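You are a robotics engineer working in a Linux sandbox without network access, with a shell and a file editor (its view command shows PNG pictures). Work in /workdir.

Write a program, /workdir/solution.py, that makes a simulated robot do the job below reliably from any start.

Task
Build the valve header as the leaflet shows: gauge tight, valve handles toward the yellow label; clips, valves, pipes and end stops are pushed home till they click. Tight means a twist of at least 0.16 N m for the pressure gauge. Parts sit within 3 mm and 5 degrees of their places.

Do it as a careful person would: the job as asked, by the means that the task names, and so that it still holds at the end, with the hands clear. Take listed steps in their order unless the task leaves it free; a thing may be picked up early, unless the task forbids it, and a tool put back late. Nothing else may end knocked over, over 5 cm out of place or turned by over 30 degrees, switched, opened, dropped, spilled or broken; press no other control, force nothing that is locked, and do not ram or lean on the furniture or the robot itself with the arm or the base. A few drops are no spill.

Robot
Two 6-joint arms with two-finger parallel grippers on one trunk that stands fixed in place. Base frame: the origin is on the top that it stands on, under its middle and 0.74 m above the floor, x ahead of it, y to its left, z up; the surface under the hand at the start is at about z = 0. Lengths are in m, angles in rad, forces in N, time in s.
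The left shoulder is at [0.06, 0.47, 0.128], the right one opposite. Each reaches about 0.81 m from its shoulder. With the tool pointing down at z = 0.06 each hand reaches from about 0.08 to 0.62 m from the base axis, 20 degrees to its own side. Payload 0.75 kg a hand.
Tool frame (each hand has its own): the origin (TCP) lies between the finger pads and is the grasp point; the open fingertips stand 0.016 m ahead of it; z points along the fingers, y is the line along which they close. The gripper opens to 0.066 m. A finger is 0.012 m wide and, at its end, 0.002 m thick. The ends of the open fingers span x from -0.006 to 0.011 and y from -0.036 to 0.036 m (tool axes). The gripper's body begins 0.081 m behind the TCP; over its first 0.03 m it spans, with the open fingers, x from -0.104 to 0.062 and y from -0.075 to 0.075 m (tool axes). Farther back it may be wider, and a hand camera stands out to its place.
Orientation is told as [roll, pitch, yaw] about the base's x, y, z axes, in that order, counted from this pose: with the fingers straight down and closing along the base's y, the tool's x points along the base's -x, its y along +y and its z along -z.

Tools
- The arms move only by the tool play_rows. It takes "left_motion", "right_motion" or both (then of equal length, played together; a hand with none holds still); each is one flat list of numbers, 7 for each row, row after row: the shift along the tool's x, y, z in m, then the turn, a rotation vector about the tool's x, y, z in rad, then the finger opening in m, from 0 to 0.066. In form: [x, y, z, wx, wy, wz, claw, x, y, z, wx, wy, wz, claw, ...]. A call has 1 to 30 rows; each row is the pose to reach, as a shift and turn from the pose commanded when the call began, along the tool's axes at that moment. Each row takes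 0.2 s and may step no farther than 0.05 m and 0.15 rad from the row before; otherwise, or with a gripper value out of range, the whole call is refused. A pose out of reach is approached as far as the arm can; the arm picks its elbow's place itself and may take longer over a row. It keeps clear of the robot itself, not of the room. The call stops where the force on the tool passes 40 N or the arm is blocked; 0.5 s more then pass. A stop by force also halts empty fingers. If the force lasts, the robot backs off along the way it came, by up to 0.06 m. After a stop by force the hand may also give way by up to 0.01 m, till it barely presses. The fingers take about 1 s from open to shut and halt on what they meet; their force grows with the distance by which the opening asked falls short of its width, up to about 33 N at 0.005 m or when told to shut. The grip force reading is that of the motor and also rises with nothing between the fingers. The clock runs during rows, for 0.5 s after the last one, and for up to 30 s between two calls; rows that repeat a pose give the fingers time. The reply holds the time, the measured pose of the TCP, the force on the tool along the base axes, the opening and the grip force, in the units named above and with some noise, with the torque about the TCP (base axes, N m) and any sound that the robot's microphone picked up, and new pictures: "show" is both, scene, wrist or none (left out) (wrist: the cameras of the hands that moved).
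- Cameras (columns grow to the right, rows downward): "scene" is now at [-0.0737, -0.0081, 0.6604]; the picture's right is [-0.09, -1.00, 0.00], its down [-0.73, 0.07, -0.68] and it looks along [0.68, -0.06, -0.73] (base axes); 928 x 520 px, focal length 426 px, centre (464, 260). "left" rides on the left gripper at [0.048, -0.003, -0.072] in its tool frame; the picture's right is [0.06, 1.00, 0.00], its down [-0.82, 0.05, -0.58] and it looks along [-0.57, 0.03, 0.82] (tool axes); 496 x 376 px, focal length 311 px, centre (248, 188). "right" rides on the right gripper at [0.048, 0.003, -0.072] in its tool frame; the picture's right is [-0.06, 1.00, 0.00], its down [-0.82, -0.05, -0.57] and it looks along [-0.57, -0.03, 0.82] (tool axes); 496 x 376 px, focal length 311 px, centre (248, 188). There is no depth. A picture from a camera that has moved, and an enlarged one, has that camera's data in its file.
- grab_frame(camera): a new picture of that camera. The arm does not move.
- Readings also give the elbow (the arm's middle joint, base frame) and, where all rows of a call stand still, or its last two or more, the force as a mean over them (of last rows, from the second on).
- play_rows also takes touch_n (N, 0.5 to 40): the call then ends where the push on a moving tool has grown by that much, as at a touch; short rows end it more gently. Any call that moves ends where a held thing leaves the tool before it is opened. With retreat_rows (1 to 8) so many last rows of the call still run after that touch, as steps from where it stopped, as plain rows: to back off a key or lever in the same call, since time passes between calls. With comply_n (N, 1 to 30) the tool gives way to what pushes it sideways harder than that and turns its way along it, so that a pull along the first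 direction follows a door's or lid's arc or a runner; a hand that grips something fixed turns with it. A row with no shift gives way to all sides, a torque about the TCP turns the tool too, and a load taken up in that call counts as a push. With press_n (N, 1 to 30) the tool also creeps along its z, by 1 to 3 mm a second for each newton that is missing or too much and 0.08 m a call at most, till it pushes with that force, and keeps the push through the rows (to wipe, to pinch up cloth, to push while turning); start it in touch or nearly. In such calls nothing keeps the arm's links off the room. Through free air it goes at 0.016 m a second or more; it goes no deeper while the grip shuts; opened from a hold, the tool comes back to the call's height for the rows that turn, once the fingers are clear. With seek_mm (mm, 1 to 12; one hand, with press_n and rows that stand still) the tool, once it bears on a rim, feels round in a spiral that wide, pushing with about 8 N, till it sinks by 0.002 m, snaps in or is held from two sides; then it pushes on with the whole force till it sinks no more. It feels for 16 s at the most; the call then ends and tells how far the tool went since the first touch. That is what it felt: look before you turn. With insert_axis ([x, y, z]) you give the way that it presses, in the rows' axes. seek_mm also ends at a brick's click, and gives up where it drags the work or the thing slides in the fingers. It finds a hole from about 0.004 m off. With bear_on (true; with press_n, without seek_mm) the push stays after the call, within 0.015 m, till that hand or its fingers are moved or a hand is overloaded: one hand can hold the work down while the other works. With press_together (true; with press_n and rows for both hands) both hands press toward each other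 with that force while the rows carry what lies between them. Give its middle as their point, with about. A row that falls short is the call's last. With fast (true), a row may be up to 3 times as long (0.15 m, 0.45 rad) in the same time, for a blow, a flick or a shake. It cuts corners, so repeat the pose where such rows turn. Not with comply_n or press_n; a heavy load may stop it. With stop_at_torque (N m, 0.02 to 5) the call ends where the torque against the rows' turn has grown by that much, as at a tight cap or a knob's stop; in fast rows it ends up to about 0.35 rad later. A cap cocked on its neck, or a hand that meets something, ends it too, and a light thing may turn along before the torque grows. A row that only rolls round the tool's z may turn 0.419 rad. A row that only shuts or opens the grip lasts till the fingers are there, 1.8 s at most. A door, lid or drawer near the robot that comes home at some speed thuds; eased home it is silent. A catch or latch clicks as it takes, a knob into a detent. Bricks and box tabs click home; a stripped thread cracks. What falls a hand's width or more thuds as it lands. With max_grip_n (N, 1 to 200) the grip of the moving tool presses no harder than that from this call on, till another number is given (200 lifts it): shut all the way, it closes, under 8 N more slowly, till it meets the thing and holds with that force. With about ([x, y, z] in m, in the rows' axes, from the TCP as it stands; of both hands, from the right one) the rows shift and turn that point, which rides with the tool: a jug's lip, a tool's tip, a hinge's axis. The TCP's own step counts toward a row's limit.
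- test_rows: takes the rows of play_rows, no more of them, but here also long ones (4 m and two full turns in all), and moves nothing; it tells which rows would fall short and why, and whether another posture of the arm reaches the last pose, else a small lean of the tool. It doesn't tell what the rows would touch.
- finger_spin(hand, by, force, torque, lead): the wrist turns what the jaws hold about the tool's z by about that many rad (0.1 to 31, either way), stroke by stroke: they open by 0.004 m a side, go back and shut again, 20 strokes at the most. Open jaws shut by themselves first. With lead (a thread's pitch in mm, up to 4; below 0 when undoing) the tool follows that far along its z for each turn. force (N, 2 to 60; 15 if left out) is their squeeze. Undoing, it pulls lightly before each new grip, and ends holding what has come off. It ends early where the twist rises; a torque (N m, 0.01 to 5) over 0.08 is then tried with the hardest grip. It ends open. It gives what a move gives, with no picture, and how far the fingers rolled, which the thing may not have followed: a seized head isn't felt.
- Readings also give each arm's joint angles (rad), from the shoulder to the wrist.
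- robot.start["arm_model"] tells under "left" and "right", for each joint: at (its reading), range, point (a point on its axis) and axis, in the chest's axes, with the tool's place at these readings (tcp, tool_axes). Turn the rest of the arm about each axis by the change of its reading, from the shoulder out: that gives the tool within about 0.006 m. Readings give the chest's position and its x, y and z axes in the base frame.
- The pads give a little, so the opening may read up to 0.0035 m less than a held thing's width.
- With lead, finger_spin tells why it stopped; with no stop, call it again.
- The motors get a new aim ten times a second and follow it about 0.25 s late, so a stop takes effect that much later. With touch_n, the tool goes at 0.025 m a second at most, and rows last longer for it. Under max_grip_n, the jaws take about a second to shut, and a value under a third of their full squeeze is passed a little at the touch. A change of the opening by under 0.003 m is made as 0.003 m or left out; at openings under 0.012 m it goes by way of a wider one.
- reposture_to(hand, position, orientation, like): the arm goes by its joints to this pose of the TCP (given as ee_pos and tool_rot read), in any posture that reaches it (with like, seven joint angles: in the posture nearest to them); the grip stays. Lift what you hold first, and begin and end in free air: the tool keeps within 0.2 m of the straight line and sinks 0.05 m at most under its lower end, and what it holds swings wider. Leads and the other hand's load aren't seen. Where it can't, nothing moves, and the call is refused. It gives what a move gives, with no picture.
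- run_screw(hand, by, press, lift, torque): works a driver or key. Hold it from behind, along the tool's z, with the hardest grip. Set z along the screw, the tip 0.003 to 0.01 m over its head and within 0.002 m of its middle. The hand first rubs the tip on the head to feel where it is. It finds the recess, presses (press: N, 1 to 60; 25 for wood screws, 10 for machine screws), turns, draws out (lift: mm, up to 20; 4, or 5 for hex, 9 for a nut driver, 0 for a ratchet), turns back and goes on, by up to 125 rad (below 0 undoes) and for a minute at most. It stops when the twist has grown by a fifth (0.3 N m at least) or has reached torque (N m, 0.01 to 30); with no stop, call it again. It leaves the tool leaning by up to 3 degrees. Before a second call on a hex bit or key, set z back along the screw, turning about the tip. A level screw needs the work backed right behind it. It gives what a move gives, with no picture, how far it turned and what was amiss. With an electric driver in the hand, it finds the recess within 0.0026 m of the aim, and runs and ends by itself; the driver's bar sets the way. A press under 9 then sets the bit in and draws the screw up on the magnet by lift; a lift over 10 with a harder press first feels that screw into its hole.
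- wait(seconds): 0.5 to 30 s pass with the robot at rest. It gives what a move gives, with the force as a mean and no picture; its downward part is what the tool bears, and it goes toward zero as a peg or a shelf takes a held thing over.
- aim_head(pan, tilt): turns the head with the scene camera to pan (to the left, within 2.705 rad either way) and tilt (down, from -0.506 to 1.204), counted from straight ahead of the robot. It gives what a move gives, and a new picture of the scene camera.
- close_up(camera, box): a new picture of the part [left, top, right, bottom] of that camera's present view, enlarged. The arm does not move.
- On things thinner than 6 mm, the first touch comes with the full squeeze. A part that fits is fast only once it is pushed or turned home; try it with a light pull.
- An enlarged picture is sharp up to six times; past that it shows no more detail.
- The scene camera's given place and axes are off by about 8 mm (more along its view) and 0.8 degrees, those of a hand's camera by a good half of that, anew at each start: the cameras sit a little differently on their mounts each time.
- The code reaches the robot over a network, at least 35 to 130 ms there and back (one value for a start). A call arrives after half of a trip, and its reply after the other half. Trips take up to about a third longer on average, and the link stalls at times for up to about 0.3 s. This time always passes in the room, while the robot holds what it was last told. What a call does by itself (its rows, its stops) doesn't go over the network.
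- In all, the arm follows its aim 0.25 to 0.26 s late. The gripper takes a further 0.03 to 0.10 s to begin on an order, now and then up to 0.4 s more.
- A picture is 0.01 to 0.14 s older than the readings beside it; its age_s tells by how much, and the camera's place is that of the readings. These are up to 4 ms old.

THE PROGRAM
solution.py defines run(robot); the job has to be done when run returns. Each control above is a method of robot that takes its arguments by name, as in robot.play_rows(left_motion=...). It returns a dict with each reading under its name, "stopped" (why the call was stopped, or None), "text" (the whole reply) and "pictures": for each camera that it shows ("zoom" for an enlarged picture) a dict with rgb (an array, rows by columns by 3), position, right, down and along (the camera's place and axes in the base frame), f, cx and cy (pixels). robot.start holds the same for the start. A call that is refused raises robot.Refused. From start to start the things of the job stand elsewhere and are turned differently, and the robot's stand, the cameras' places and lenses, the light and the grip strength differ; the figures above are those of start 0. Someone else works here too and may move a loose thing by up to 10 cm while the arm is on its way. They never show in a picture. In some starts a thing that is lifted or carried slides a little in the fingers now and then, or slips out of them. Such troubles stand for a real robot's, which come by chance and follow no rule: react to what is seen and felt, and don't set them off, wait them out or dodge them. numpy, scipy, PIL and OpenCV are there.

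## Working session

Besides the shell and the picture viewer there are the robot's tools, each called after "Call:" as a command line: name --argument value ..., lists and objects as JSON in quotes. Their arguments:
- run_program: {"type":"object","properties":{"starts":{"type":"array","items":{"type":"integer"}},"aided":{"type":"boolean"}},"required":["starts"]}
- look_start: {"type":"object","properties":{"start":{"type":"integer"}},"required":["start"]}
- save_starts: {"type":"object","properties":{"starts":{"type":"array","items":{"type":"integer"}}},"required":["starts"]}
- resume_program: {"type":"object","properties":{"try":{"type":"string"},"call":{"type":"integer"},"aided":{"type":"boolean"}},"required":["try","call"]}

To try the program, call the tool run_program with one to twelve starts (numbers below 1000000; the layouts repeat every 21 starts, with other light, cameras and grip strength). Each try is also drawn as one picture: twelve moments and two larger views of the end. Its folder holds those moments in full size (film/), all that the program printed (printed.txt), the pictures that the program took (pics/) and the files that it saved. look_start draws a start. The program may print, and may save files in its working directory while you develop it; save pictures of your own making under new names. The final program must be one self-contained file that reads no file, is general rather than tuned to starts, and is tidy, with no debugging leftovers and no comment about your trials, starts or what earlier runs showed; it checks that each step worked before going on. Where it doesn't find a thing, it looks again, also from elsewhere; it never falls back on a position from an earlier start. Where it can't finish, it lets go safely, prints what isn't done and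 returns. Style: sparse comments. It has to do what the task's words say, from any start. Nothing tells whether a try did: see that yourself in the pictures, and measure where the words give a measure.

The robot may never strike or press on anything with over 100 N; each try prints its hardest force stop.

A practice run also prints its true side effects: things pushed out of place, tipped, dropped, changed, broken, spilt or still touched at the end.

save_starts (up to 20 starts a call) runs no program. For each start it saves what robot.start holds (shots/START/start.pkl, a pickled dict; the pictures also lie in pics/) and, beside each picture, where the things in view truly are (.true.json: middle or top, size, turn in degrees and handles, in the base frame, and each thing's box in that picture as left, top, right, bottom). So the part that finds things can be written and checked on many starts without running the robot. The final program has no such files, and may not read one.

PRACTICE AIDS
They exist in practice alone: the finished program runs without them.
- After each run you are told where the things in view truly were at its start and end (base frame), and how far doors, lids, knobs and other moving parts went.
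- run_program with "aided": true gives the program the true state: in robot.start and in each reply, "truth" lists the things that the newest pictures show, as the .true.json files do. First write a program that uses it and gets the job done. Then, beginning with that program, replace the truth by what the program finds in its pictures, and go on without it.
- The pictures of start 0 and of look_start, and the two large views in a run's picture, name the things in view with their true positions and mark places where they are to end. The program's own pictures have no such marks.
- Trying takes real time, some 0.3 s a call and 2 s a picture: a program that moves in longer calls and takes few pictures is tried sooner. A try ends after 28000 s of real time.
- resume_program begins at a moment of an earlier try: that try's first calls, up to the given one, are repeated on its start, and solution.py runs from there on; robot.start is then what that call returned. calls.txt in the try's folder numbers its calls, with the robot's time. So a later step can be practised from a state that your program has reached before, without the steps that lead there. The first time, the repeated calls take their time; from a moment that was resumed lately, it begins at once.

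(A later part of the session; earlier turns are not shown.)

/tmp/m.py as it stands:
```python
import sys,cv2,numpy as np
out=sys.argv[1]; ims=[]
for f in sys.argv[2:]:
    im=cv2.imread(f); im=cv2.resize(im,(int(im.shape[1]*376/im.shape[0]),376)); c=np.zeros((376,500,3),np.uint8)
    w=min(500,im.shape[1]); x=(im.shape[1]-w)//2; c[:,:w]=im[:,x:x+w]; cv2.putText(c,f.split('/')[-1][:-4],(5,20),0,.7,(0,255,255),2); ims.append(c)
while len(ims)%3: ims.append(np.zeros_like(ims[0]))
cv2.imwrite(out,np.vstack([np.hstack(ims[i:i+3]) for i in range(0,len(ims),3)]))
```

Call:
run_program --starts '[529,531,533,535,537,538,539,541,546,557]'

```text
start 529: the program ran to its end; ended at 1237 s after 688 calls; force stops 0; side effects: none; picture: runs/081_start529/film.png
truly, at the start (base frame, m): brass header middle [0.575, 0.041, 0.039], turned 90.0 degrees; saddle clip middle [0.639, -0.181, 0.016], turned -70.0 degrees; saddle clip middle [0.563, 0.321, 0.024], turned -178.0 degrees; pressure gauge middle [0.519, 0.201, 0.025], turned -136.0 degrees; red push-fit valve middle [0.632, -0.005, 0.024], turned -43.0 degrees; white push-fit valve middle [0.499, -0.244, 0.024], turned -42.0 degrees; blue push-fit valve middle [0.328, 0.11, 0.023], turned -179.0 degrees; red pipe length middle [0.52, 0.285, 0.057], turned 90.0 degrees; white pipe length middle [0.445, 0.285, 0.057], turned 90.0 degrees; blue pipe length middle [0.37, 0.285, 0.057], turned 90.0 degrees; red end stop middle [0.642, -0.252, 0.025], turned -25.0 degrees; white end stop middle [0.41, 0.282, 0.025], turned 90.0 degrees; blue end stop middle [0.497, -0.322, 0.012], turned 179.0 degrees; header mount middle [0.425, 0.05, 0.042], turned 90.0 degrees; valve header board middle [0.485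, 0.05, 0.016], turned 90.0 degrees; scrap tray middle [0.3, 0.495, 0.013], turned 90.0 degrees
truly, at the end (base frame, m): brass header middle [0.424, 0.042, 0.066], turned 90.0 degrees; saddle clip middle [0.425, -0.075, 0.068], turned 91.0 degrees; saddle clip middle [0.425, 0.175, 0.068], turned 90.0 degrees; pressure gauge middle [0.425, 0.137, 0.107], turned 89.0 degrees; red push-fit valve middle [0.431, -0.027, 0.105], turned 90.0 degrees; white push-fit valve middle [0.431, 0.028, 0.105], turned 90.0 degrees; blue push-fit valve middle [0.431, 0.083, 0.105], turned 89.0 degrees; red pipe length middle [0.424, -0.027, 0.16], turned 119.0 degrees; white pipe length middle [0.424, 0.028, 0.16], turned 149.0 degrees; blue pipe length middle [0.424, 0.082, 0.16], turned -165.0 degrees; red end stop middle [0.424, -0.027, 0.198], turned -11.0 degrees; white end stop middle [0.424, 0.028, 0.198], turned 46.0 degrees; blue end stop middle [0.424, 0.082, 0.198], turned 1.0 degrees; scrap tray middle [0.3, 0.495, 0.013], turned 90.0 degrees
gauge: the gauge is not to be seen
The valve header is built.

start 531: the program ran to its end; ended at 1360 s after 779 calls; force stops 0; side effects: none; picture: runs/081_start531/film.png
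truly, at the start (base frame, m): brass header middle [0.612, -0.021, 0.039], turned -71.0 degrees; saddle clip middle [0.48, -0.338, 0.024], turned -6.0 degrees; saddle clip middle [0.369, 0.25, 0.024], turned -40.0 degrees; pressure gauge middle [0.579, 0.245, 0.025], turned -124.0 degrees; red push-fit valve middle [0.64, -0.354, 0.024], turned 6.0 degrees; white push-fit valve middle [0.436, -0.314, 0.024], turned 103.0 degrees; blue push-fit valve middle [0.309, -0.241, 0.02], turned 142.0 degrees; red pipe length middle [0.52, 0.185, 0.057], turned 90.0 degrees; white pipe length middle [0.445, 0.185, 0.057], turned 90.0 degrees; blue pipe length middle [0.37, 0.185, 0.057], turned 90.0 degrees; red end stop middle [0.561, -0.38, 0.025], turned 157.0 degrees; white end stop middle [0.53, 0.337, 0.011], turned 172.0 degrees; blue end stop middle [0.357, -0.426, 0.011], turned 57.0 degrees; leaflet middle [0.166, -0.066, 0.133], turned 91.0 degrees; header mount middle [0.425, -0.05, 0.042], turned 90.0 degrees; valve header board middle [0.485, -0.05, 0.016], turned 90.0 degrees
truly, at the end (base frame, m): brass header middle [0.424, -0.058, 0.066], turned 90.0 degrees; saddle clip middle [0.424, -0.174, 0.068], turned 90.0 degrees; saddle clip middle [0.424, 0.076, 0.068], turned -90.0 degrees; pressure gauge middle [0.424, 0.037, 0.107], turned 89.0 degrees; red push-fit valve middle [0.431, -0.127, 0.105], turned 90.0 degrees; white push-fit valve middle [0.431, -0.072, 0.105], turned 90.0 degrees; blue push-fit valve middle [0.431, -0.017, 0.105], turned 90.0 degrees; red pipe length middle [0.425, -0.128, 0.16], turned 121.0 degrees; white pipe length middle [0.425, -0.073, 0.16], turned 134.0 degrees; blue pipe length middle [0.425, -0.017, 0.16], turned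 150.0 degrees; red end stop middle [0.425, -0.128, 0.198], turned -174.0 degrees; white end stop middle [0.425, -0.073, 0.198], turned -172.0 degrees; blue end stop middle [0.425, -0.017, 0.198], turned -32.0 degrees; scrap tray middle [0.3, 0.395, 0.013], turned 90.0 degrees
blue valve: its handle is not to be seen
The valve header is built.

start 533: the program ran to its end; ended at 1254 s after 690 calls; force stops 0; side effects: none; picture: runs/081_start533/film.png
truly, at the start (base frame, m): brass header middle [0.575, 0.041, 0.039], turned 90.0 degrees; saddle clip middle [0.594, -0.251, 0.024], turned 176.0 degrees; saddle clip middle [0.567, 0.255, 0.024], turned -136.0 degrees; pressure gauge middle [0.629, 0.338, 0.025], turned -42.0 degrees; red push-fit valve middle [0.465, -0.234, 0.024], turned -92.0 degrees; white push-fit valve middle [0.625, -0.164, 0.024], turned -180.0 degrees; blue push-fit valve middle [0.332, -0.026, 0.024], turned 78.0 degrees; red pipe length middle [0.52, 0.285, 0.057], turned 90.0 degrees; white pipe length middle [0.445, 0.285, 0.057], turned 90.0 degrees; blue pipe length middle [0.37, 0.285, 0.057], turned 90.0 degrees; red end stop middle [0.521, -0.336, 0.011], turned -3.0 degrees; white end stop middle [0.391, 0.392, 0.025], turned -123.0 degrees; blue end stop middle [0.609, -0.312, 0.011], turned -119.0 degrees; leaflet middle [0.172, 0.031, 0.133], turned 90.0 degrees; header mount middle [0.425, 0.05, 0.042], turned 90.0 degrees; valve header board middle [0.485, 0.05, 0.016], turned 90.0 degrees
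truly, at the end (base frame, m): brass header middle [0.424, 0.041, 0.066], turned 90.0 degrees; saddle clip middle [0.424, -0.075, 0.068], turned -90.0 degrees; saddle clip middle [0.423, 0.175, 0.068], turned 90.0 degrees; pressure gauge middle [0.423, 0.136, 0.107], turned 89.0 degrees; red push-fit valve middle [0.431, -0.028, 0.105], turned 90.0 degrees; white push-fit valve middle [0.431, 0.027, 0.105], turned 91.0 degrees; blue push-fit valve middle [0.43, 0.081, 0.105], turned 90.0 degrees; red pipe length middle [0.423, -0.029, 0.16], turned 120.0 degrees; white pipe length middle [0.423, 0.027, 0.16], turned -45.0 degrees; blue pipe length middle [0.423, 0.081, 0.16], turned -165.0 degrees; red end stop middle [0.423, -0.029, 0.198], turned 55.0 degrees; white end stop middle [0.423, 0.027, 0.198], turned 163.0 degrees; blue end stop middle [0.423, 0.08, 0.198], turned -119.0 degrees; scrap tray middle [0.3, 0.495, 0.013], turned 90.0 degrees
first clip: the first clip does not lie as thought
first clip: the first clip does not lie as thought
The valve header is built.

start 535: the program ran to its end; ended at 1297 s after 707 calls; force stops 0; side effects: none; picture: runs/081_start535/film.png
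truly, at the start (base frame, m): brass header middle [0.629, -0.014, 0.039], turned -99.0 degrees; saddle clip middle [0.452, -0.242, 0.024], turned -57.0 degrees; saddle clip middle [0.599, 0.246, 0.024], turned 175.0 degrees; pressure gauge middle [0.585, 0.19, 0.025], turned -117.0 degrees; red push-fit valve middle [0.387, -0.255, 0.024], turned -75.0 degrees; white push-fit valve middle [0.561, -0.248, 0.024], turned 127.0 degrees; blue push-fit valve middle [0.331, -0.124, 0.024], turned 80.0 degrees; red pipe length middle [0.52, 0.285, 0.057], turned 90.0 degrees; white pipe length middle [0.445, 0.285, 0.057], turned 90.0 degrees; blue pipe length middle [0.37, 0.285, 0.057], turned 90.0 degrees; red end stop middle [0.445, -0.313, 0.011], turned -26.0 degrees; white end stop middle [0.53, 0.378, 0.025], turned -107.0 degrees; blue end stop middle [0.253, -0.349, 0.012], turned -41.0 degrees; leaflet middle [0.173, 0.05, 0.133], turned 93.0 degrees; header mount middle [0.425, 0.05, 0.042], turned 90.0 degrees; scrap tray middle [0.3, 0.495, 0.013], turned 90.0 degrees
truly, at the end (base frame, m): brass header middle [0.424, 0.042, 0.066], turned 90.0 degrees; saddle clip middle [0.424, -0.074, 0.068], turned -90.0 degrees; saddle clip middle [0.424, 0.176, 0.068], turned 90.0 degrees; pressure gauge middle [0.424, 0.137, 0.107], turned 91.0 degrees; red push-fit valve middle [0.43, -0.027, 0.105], turned 89.0 degrees; white push-fit valve middle [0.431, 0.028, 0.105], turned 89.0 degrees; blue push-fit valve middle [0.431, 0.083, 0.105], turned 89.0 degrees; red pipe length middle [0.424, -0.027, 0.16], turned 120.0 degrees; white pipe length middle [0.424, 0.028, 0.16], turned 150.0 degrees; blue pipe length middle [0.423, 0.083, 0.16], turned -165.0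 degrees; red end stop middle [0.424, -0.027, 0.198], turned -42.0 degrees; white end stop middle [0.424, 0.028, 0.198], turned 164.0 degrees; blue end stop middle [0.423, 0.083, 0.198], turned -147.0 degrees; scrap tray middle [0.3, 0.495, 0.013], turned 90.0 degrees
second clip: the second clip is not to be seen
The valve header is built.

start 537: the program ran to its end; ended at 1178 s after 699 calls; force stops 0; side effects: none; picture: runs/081_start537/film.png
truly, at the start (base frame, m): brass header middle [0.615, -0.001, 0.039], turned -97.0 degrees; saddle clip middle [0.621, -0.244, 0.024], turned -169.0 degrees; saddle clip middle [0.6, 0.19, 0.024], turned 90.0 degrees; pressure gauge middle [0.635, 0.252, 0.025], turned -42.0 degrees; red push-fit valve middle [0.515, -0.311, 0.025], turned 82.0 degrees; white push-fit valve middle [0.515, -0.242, 0.024], turned -119.0 degrees; blue push-fit valve middle [0.344, -0.251, 0.024], turned -155.0 degrees; red pipe length middle [0.52, 0.185, 0.057], turned 90.0 degrees; white pipe length middle [0.445, 0.185, 0.057], turned 90.0 degrees; blue pipe length middle [0.37, 0.185, 0.057], turned 90.0 degrees; red end stop middle [0.671, -0.313, 0.011], turned -117.0 degrees; white end stop middle [0.526, 0.237, 0.025], turned 19.0 degrees; blue end stop middle [0.539, -0.374, 0.025], turned -83.0 degrees; leaflet middle [0.187, -0.023, 0.133], turned 87.0 degrees; header mount middle [0.425, -0.05, 0.042], turned 90.0 degrees; valve header board middle [0.485, -0.05, 0.016], turned 90.0 degrees
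truly, at the end (base frame, m): brass header middle [0.424, -0.057, 0.066], turned 90.0 degrees; saddle clip middle [0.424, -0.174, 0.068], turned -90.0 degrees; saddle clip middle [0.424, 0.076, 0.068], turned 90.0 degrees; pressure gauge middle [0.423, 0.038, 0.107], turned 90.0 degrees; red push-fit valve middle [0.431, -0.126, 0.105], turned 91.0 degrees; white push-fit valve middle [0.431, -0.071, 0.105], turned 93.0 degrees; blue push-fit valve middle [0.431, -0.017, 0.105], turned 90.0 degrees; red pipe length middle [0.424, -0.127, 0.16], turned 150.0 degrees; white pipe length middle [0.423, -0.071, 0.16], turned 150.0 degrees; blue pipe length middle [0.424, -0.017, 0.16], turned 166.0 degrees; red end stop middle [0.424, -0.127, 0.198], turned -58.0 degrees; white end stop middle [0.423, -0.071, 0.198], turned 50.0 degrees; blue end stop middle [0.424, -0.017, 0.198], turned -23.0 degrees; scrap tray middle [0.3, 0.395, 0.013], turned 90.0 degrees
white pipe: the white pipe is not to be seen
white pipe: the white pipe is not to be seen
The valve header is built.

start 538: the program ran to its end; ended at 1209 s after 701 calls; force stops 0; side effects: none; picture: runs/081_start538/film.png
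truly, at the start (base frame, m): brass header middle [0.623, -0.007, 0.039], turned 86.0 degrees; saddle clip middle [0.509, -0.241, 0.024], turned -21.0 degrees; saddle clip middle [0.558, 0.342, 0.024], turned 118.0 degrees; pressure gauge middle [0.353, 0.351, 0.025], turned 5.0 degrees; red push-fit valve middle [0.594, -0.251, 0.024], turned 122.0 degrees; white push-fit valve middle [0.505, -0.085, 0.024], turned 160.0 degrees; blue push-fit valve middle [0.34, -0.172, 0.024], turned -92.0 degrees; red pipe length middle [0.52, 0.285, 0.057], turned 90.0 degrees; white pipe length middle [0.445, 0.285, 0.057], turned 90.0 degrees; blue pipe length middle [0.37, 0.285, 0.057], turned 90.0 degrees; red end stop middle [0.347, -0.352, 0.011], turned -77.0 degrees; white end stop middle [0.418, 0.421, 0.011], turned -54.0 degrees; blue end stop middle [0.442, -0.267, 0.025], turned 30.0 degrees; leaflet middle [0.16, -0.007, 0.133], turned 91.0 degrees; header mount middle [0.425, 0.05, 0.042], turned 90.0 degrees; valve header board middle [0.485, 0.05, 0.016], turned 90.0 degrees
truly, at the end (base frame, m): brass header middle [0.424, 0.041, 0.066], turned 90.0 degrees; saddle clip middle [0.424, -0.075, 0.068], turned 90.0 degrees; saddle clip middle [0.424, 0.175, 0.068], turned 90.0 degrees; pressure gauge middle [0.424, 0.136, 0.107], turned 91.0 degrees; red push-fit valve middle [0.43, -0.028, 0.105], turned 90.0 degrees; white push-fit valve middle [0.43, 0.027, 0.105], turned 89.0 degrees; blue push-fit valve middle [0.43, 0.082, 0.105], turned 91.0 degrees; red pipe length middle [0.423, -0.028, 0.16], turned 120.0 degrees; white pipe length middle [0.423, 0.028, 0.16], turned 150.0 degrees; blue pipe length middle [0.423, 0.082, 0.16], turned -165.0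 degrees; red end stop middle [0.423, -0.028, 0.198], turned -14.0 degrees; white end stop middle [0.423, 0.028, 0.198], turned 5.0 degrees; blue end stop middle [0.423, 0.081, 0.198], turned 120.0 degrees; scrap tray middle [0.3, 0.495, 0.013], turned 90.0 degrees
The valve header is built.

start 539: the program ran to its end; ended at 1328 s after 781 calls; force stops 0; side effects: none; picture: runs/081_start539/film.png
truly, at the start (base frame, m): brass header middle [0.575, 0.041, 0.039], turned 90.0 degrees; saddle clip middle [0.538, -0.205, 0.024], turned -61.0 degrees; saddle clip middle [0.636, 0.033, 0.016], turned -89.0 degrees; pressure gauge middle [0.562, 0.341, 0.025], turned -59.0 degrees; red push-fit valve middle [0.517, -0.154, 0.024], turned -103.0 degrees; white push-fit valve middle [0.449, -0.242, 0.024], turned 135.0 degrees; blue push-fit valve middle [0.395, -0.174, 0.024], turned -168.0 degrees; red pipe length middle [0.52, 0.285, 0.057], turned 90.0 degrees; white pipe length middle [0.445, 0.285, 0.057], turned 90.0 degrees; blue pipe length middle [0.37, 0.285, 0.057], turned 90.0 degrees; red end stop middle [0.552, -0.281, 0.025], turned -88.0 degrees; white end stop middle [0.474, 0.377, 0.025], turned 122.0 degrees; blue end stop middle [0.489, -0.336, 0.011], turned -59.0 degrees; leaflet middle [0.179, 0.019, 0.133], turned 84.0 degrees; header mount middle [0.425, 0.05, 0.042], turned 90.0 degrees; valve header board middle [0.485, 0.05, 0.016], turned 90.0 degrees
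truly, at the end (base frame, m): brass header middle [0.426, 0.041, 0.066], turned 90.0 degrees; saddle clip middle [0.425, -0.075, 0.068], turned -90.0 degrees; saddle clip middle [0.426, 0.175, 0.068], turned 90.0 degrees; pressure gauge middle [0.426, 0.136, 0.107], turned 90.0 degrees; red push-fit valve middle [0.432, -0.028, 0.105], turned 90.0 degrees; white push-fit valve middle [0.433, 0.027, 0.105], turned 91.0 degrees; blue push-fit valve middle [0.433, 0.082, 0.105], turned 90.0 degrees; red pipe length middle [0.426, -0.028, 0.16], turned 135.0 degrees; white pipe length middle [0.426, 0.027, 0.16], turned 149.0 degrees; blue pipe length middle [0.426, 0.082, 0.16], turned 179.0 degrees; red end stop middle [0.426, -0.028, 0.198], turned -44.0 degrees; white end stop middle [0.426, 0.027, 0.198], turned 78.0 degrees; blue end stop middle [0.426, 0.082, 0.198], turned -105.0 degrees; scrap tray middle [0.3, 0.495, 0.013], turned 90.0 degrees
first clip: the first clip does not lie as thought
The valve header is built.

start 541: the program ran to its end; ended at 1261 s after 700 calls; force stops 1, the hardest at 40 N; side effects: none; picture: runs/081_start541/film.png
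truly, at the start (base frame, m): brass header middle [0.575, 0.041, 0.039], turned 90.0 degrees; saddle clip middle [0.561, -0.244, 0.024], turned 123.0 degrees; saddle clip middle [0.573, 0.271, 0.024], turned -101.0 degrees; pressure gauge middle [0.599, 0.326, 0.025], turned 47.0 degrees; red push-fit valve middle [0.512, -0.07, 0.024], turned 152.0 degrees; white push-fit valve middle [0.428, -0.222, 0.024], turned -83.0 degrees; blue push-fit valve middle [0.309, -0.02, 0.02], turned 149.0 degrees; red pipe length middle [0.52, 0.285, 0.057], turned 90.0 degrees; white pipe length middle [0.445, 0.285, 0.057], turned 90.0 degrees; blue pipe length middle [0.37, 0.285, 0.057], turned 90.0 degrees; red end stop middle [0.642, -0.13, 0.025], turned -180.0 degrees; white end stop middle [0.468, 0.45, 0.011], turned 112.0 degrees; blue end stop middle [0.338, -0.275, 0.025], turned -53.0 degrees; leaflet middle [0.168, -0.048, 0.133], turned 88.0 degrees; header mount middle [0.425, 0.05, 0.042], turned 90.0 degrees; valve header board middle [0.485, 0.05, 0.016], turned 90.0 degrees
truly, at the end (base frame, m): brass header middle [0.424, 0.041, 0.066], turned 90.0 degrees; saddle clip middle [0.424, -0.074, 0.068], turned 90.0 degrees; saddle clip middle [0.424, 0.176, 0.068], turned -90.0 degrees; pressure gauge middle [0.425, 0.136, 0.107], turned 89.0 degrees; red push-fit valve middle [0.431, -0.028, 0.105], turned 88.0 degrees; white push-fit valve middle [0.431, 0.028, 0.105], turned 93.0 degrees; blue push-fit valve middle [0.431, 0.082, 0.105], turned 90.0 degrees; red pipe length middle [0.424, -0.028, 0.16], turned 119.0 degrees; white pipe length middle [0.424, 0.027, 0.16], turned 150.0 degrees; blue pipe length middle [0.425, 0.083, 0.16], turned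 -166.0 degrees; red end stop middle [0.424, -0.028, 0.198], turned -150.0 degrees; white end stop middle [0.424, 0.027, 0.198], turned 113.0 degrees; blue end stop middle [0.425, 0.083, 0.198], turned -144.0 degrees; scrap tray middle [0.3, 0.495, 0.013], turned 90.0 degrees
red valve: it does not sit in its place
red stop: the red stop does not lie as thought
The valve header is built.

start 546: the program ran to its end; ended at 1289 s after 689 calls; force stops 0; side effects: none; picture: runs/081_start546/film.png
truly, at the start (base frame, m): brass header middle [0.575, 0.041, 0.039], turned 90.0 degrees; saddle clip middle [0.558, -0.192, 0.024], turned -107.0 degrees; saddle clip middle [0.611, 0.258, 0.024], turned -19.0 degrees; pressure gauge middle [0.6, 0.36, 0.049], turned 90.0 degrees; red push-fit valve middle [0.599, -0.235, 0.024], turned 164.0 degrees; white push-fit valve middle [0.632, -0.054, 0.024], turned 69.0 degrees; blue push-fit valve middle [0.293, -0.196, 0.01], turned 173.0 degrees; red pipe length middle [0.52, 0.285, 0.057], turned 90.0 degrees; white pipe length middle [0.445, 0.285, 0.057], turned 90.0 degrees; blue pipe length middle [0.37, 0.285, 0.057], turned 90.0 degrees; red end stop middle [0.478, -0.335, 0.011], turned 102.0 degrees; white end stop middle [0.522, 0.369, 0.025], turned 15.0 degrees; blue end stop middle [0.482, -0.27, 0.025], turned -21.0 degrees; leaflet middle [0.168, -0.022, 0.133], turned 92.0 degrees; header mount middle [0.425, 0.05, 0.042], turned 90.0 degrees; valve header board middle [0.485, 0.05, 0.016], turned 90.0 degrees
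truly, at the end (base frame, m): brass header middle [0.424, 0.041, 0.066], turned 90.0 degrees; saddle clip middle [0.424, -0.074, 0.068], turned -90.0 degrees; saddle clip middle [0.425, 0.176, 0.068], turned -90.0 degrees; pressure gauge middle [0.424, 0.136, 0.107], turned 90.0 degrees; red push-fit valve middle [0.43, -0.028, 0.105], turned 92.0 degrees; white push-fit valve middle [0.431, 0.027, 0.105], turned 90.0 degrees; blue push-fit valve middle [0.431, 0.082, 0.105], turned 90.0 degrees; red pipe length middle [0.423, -0.028, 0.16], turned 121.0 degrees; white pipe length middle [0.424, 0.027, 0.16], turned 149.0 degrees; blue pipe length middle [0.423, 0.081, 0.161], turned -167.0 degrees; red end stop middle [0.423, -0.028, 0.198], turned 148.0 degrees; white end stop middle [0.424, 0.027, 0.198], turned 50.0 degrees; blue end stop middle [0.423, 0.08, 0.198], turned 66.0 degrees; scrap tray middle [0.3, 0.495, 0.013], turned 90.0 degrees
header: it slipped out of the fingers
The valve header is built.

start 557: the program ran to its end; ended at 1300 s after 725 calls; force stops 0; side effects: none; picture: runs/081_start557/film.png
truly, at the start (base frame, m): brass header middle [0.575, 0.041, 0.039], turned 90.0 degrees; saddle clip middle [0.628, -0.052, 0.024], turned -66.0 degrees; saddle clip middle [0.621, 0.339, 0.024], turned -77.0 degrees; pressure gauge middle [0.538, 0.333, 0.025], turned 28.0 degrees; red push-fit valve middle [0.602, -0.174, 0.024], turned 118.0 degrees; white push-fit valve middle [0.48, -0.161, 0.024], turned 126.0 degrees; blue push-fit valve middle [0.328, -0.076, 0.024], turned -155.0 degrees; red pipe length middle [0.52, 0.285, 0.057], turned 90.0 degrees; white pipe length middle [0.445, 0.285, 0.057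], turned 90.0 degrees; blue pipe length middle [0.37, 0.285, 0.057], turned 90.0 degrees; red end stop middle [0.611, -0.265, 0.025], turned 134.0 degrees; white end stop middle [0.512, 0.412, 0.011], turned -117.0 degrees; blue end stop middle [0.301, -0.275, 0.011], turned 138.0 degrees; header mount middle [0.425, 0.05, 0.042], turned 90.0 degrees; leaflet middle [0.172, 0.04, 0.133], turned 90.0 degrees; valve header board middle [0.485, 0.05, 0.016], turned 90.0 degrees
truly, at the end (base frame, m): brass header middle [0.424, 0.043, 0.066], turned 90.0 degrees; saddle clip middle [0.424, -0.074, 0.068], turned 90.0 degrees; saddle clip middle [0.424, 0.176, 0.068], turned -91.0 degrees; pressure gauge middle [0.424, 0.138, 0.107], turned 90.0 degrees; red push-fit valve middle [0.43, -0.027, 0.105], turned 90.0 degrees; white push-fit valve middle [0.43, 0.029, 0.105], turned 91.0 degrees; blue push-fit valve middle [0.431, 0.083, 0.105], turned 89.0 degrees; red pipe length middle [0.423, -0.027, 0.16], turned 118.0 degrees; white pipe length middle [0.423, 0.029, 0.16], turned 149.0 degrees; blue pipe length middle [0.424, 0.083, 0.16], turned -165.0 degrees; red end stop middle [0.423, -0.027, 0.198], turned 163.0 degrees; white end stop middle [0.423, 0.029, 0.198], turned -104.0 degrees; blue end stop middle [0.423, 0.083, 0.198], turned -149.0 degrees; scrap tray middle [0.3, 0.495, 0.013], turned 90.0 degrees
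gauge: the gauge does not lie as thought
The valve header is built.
```

```bash
cd /workdir; md5sum solution.py dev/bak/final2.py runs/081_start546/solution.py; P=runs/081_start546/pics; ls $P | grep png | awk -F_ '$1>=44 && $1<=125' | tr '\n' ' '; L=$(ls $P/*.png | awk -F'[/_]' '$(NF-1)>=48' | grep zoom | head -12); python3 /tmp/m.py /tmp/a.png $L
```

```text
1a34789a8bf55bd67d86eb2edb4160fe  solution.py
1a34789a8bf55bd67d86eb2edb4160fe  dev/bak/final2.py
1a34789a8bf55bd67d86eb2edb4160fe  runs/081_start546/solution.py
044_right.png 048_left.png 049_zoom.png 052_left.png 053_zoom.png 063_zoom.png 064_zoom.png 065_zoom.png 069_left.png 070_zoom.png 072_left.png 073_zoom.png 083_zoom.png 084_zoom.png 085_zoom.png 090_left.png 091_zoom.png 093_left.png 094_zoom.png 100_zoom.png 102_zoom.png 103_left.png 106_zoom.png 107_zoom.png 115_zoom.png 117_zoom.png 118_zoom.png 120_right.png 121_zoom.png 124_right.png 125_zoom.png 
```

View /tmp/a.png

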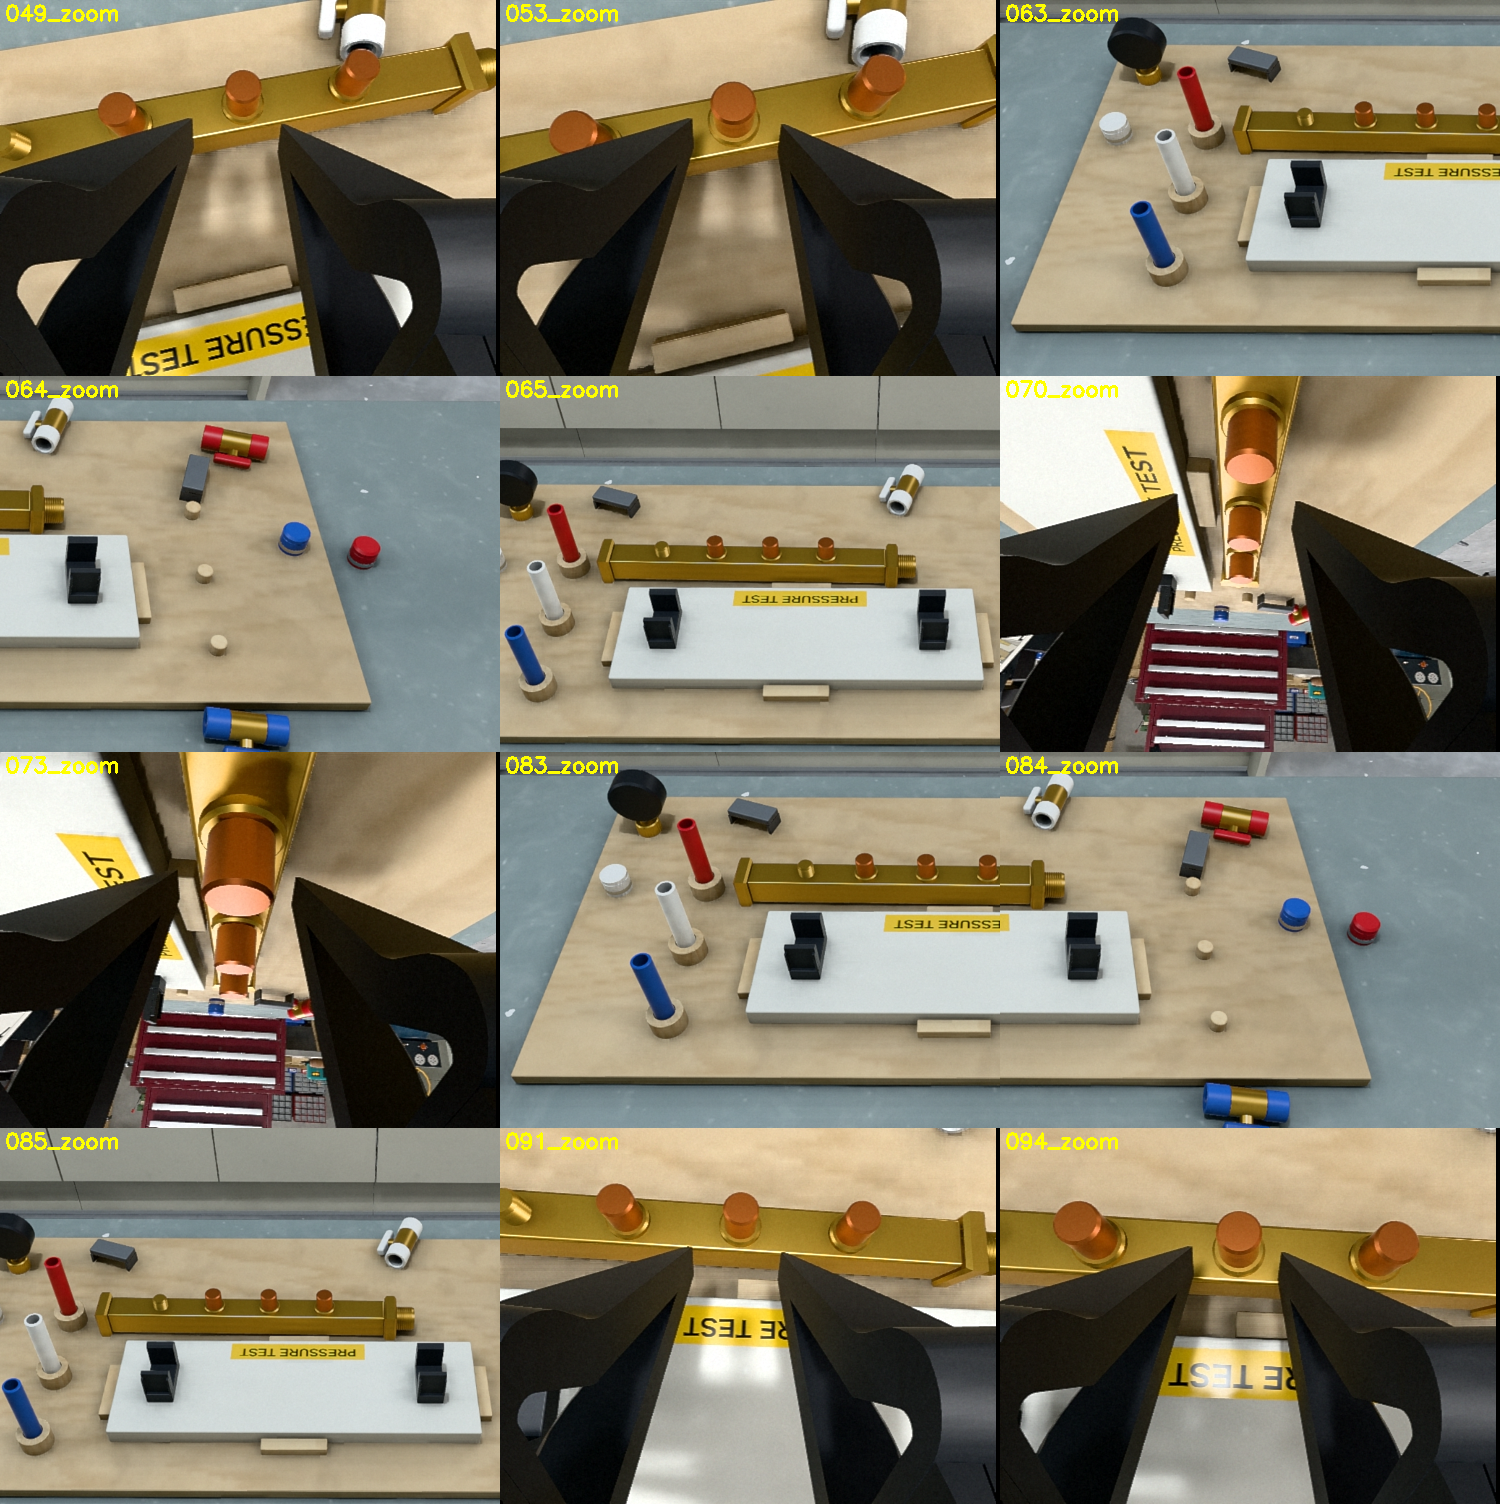

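View /workdir/runs/081_start541/film.png

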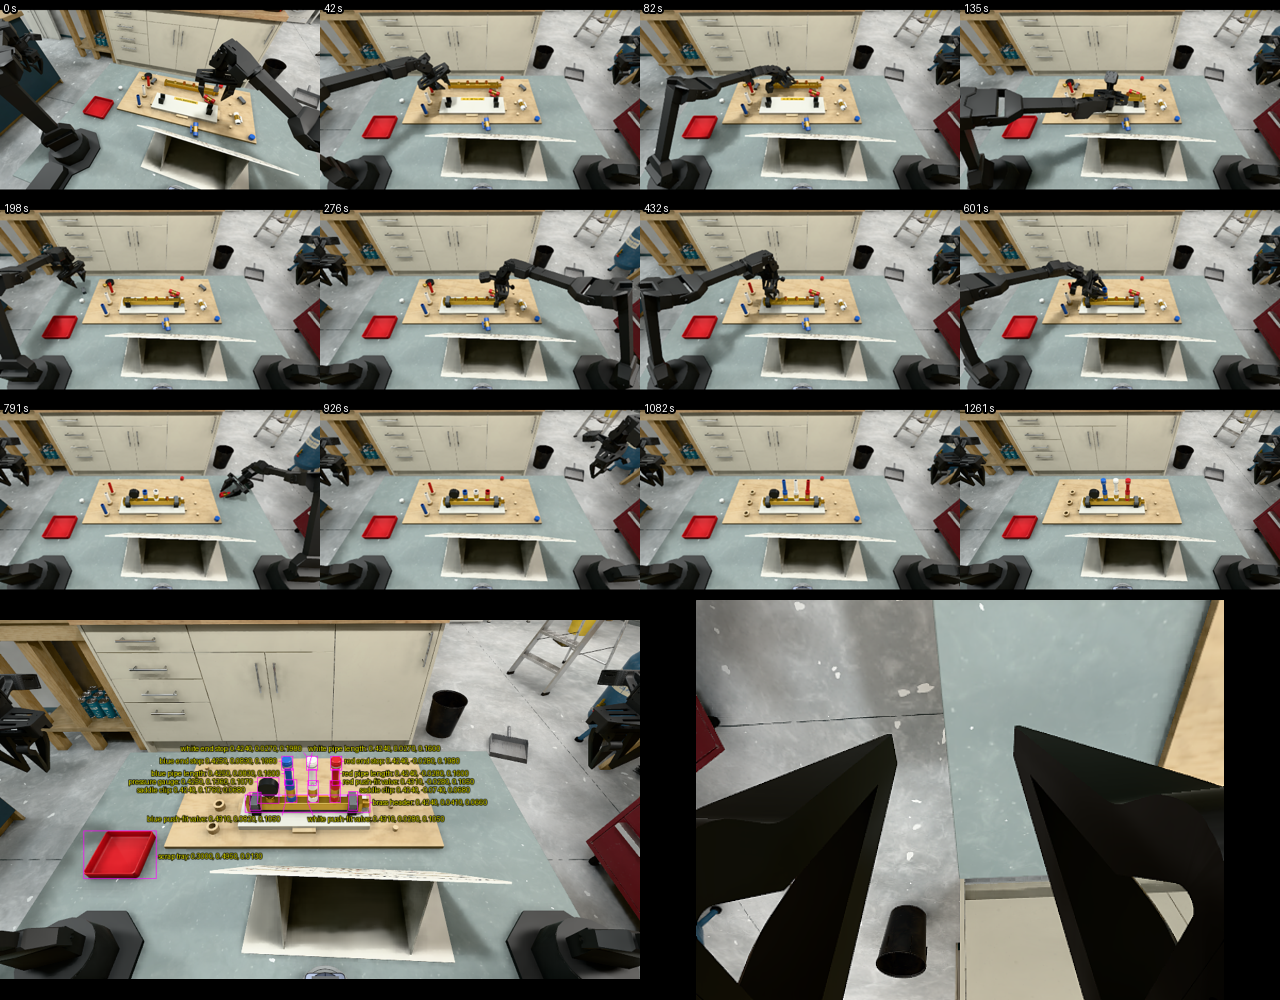

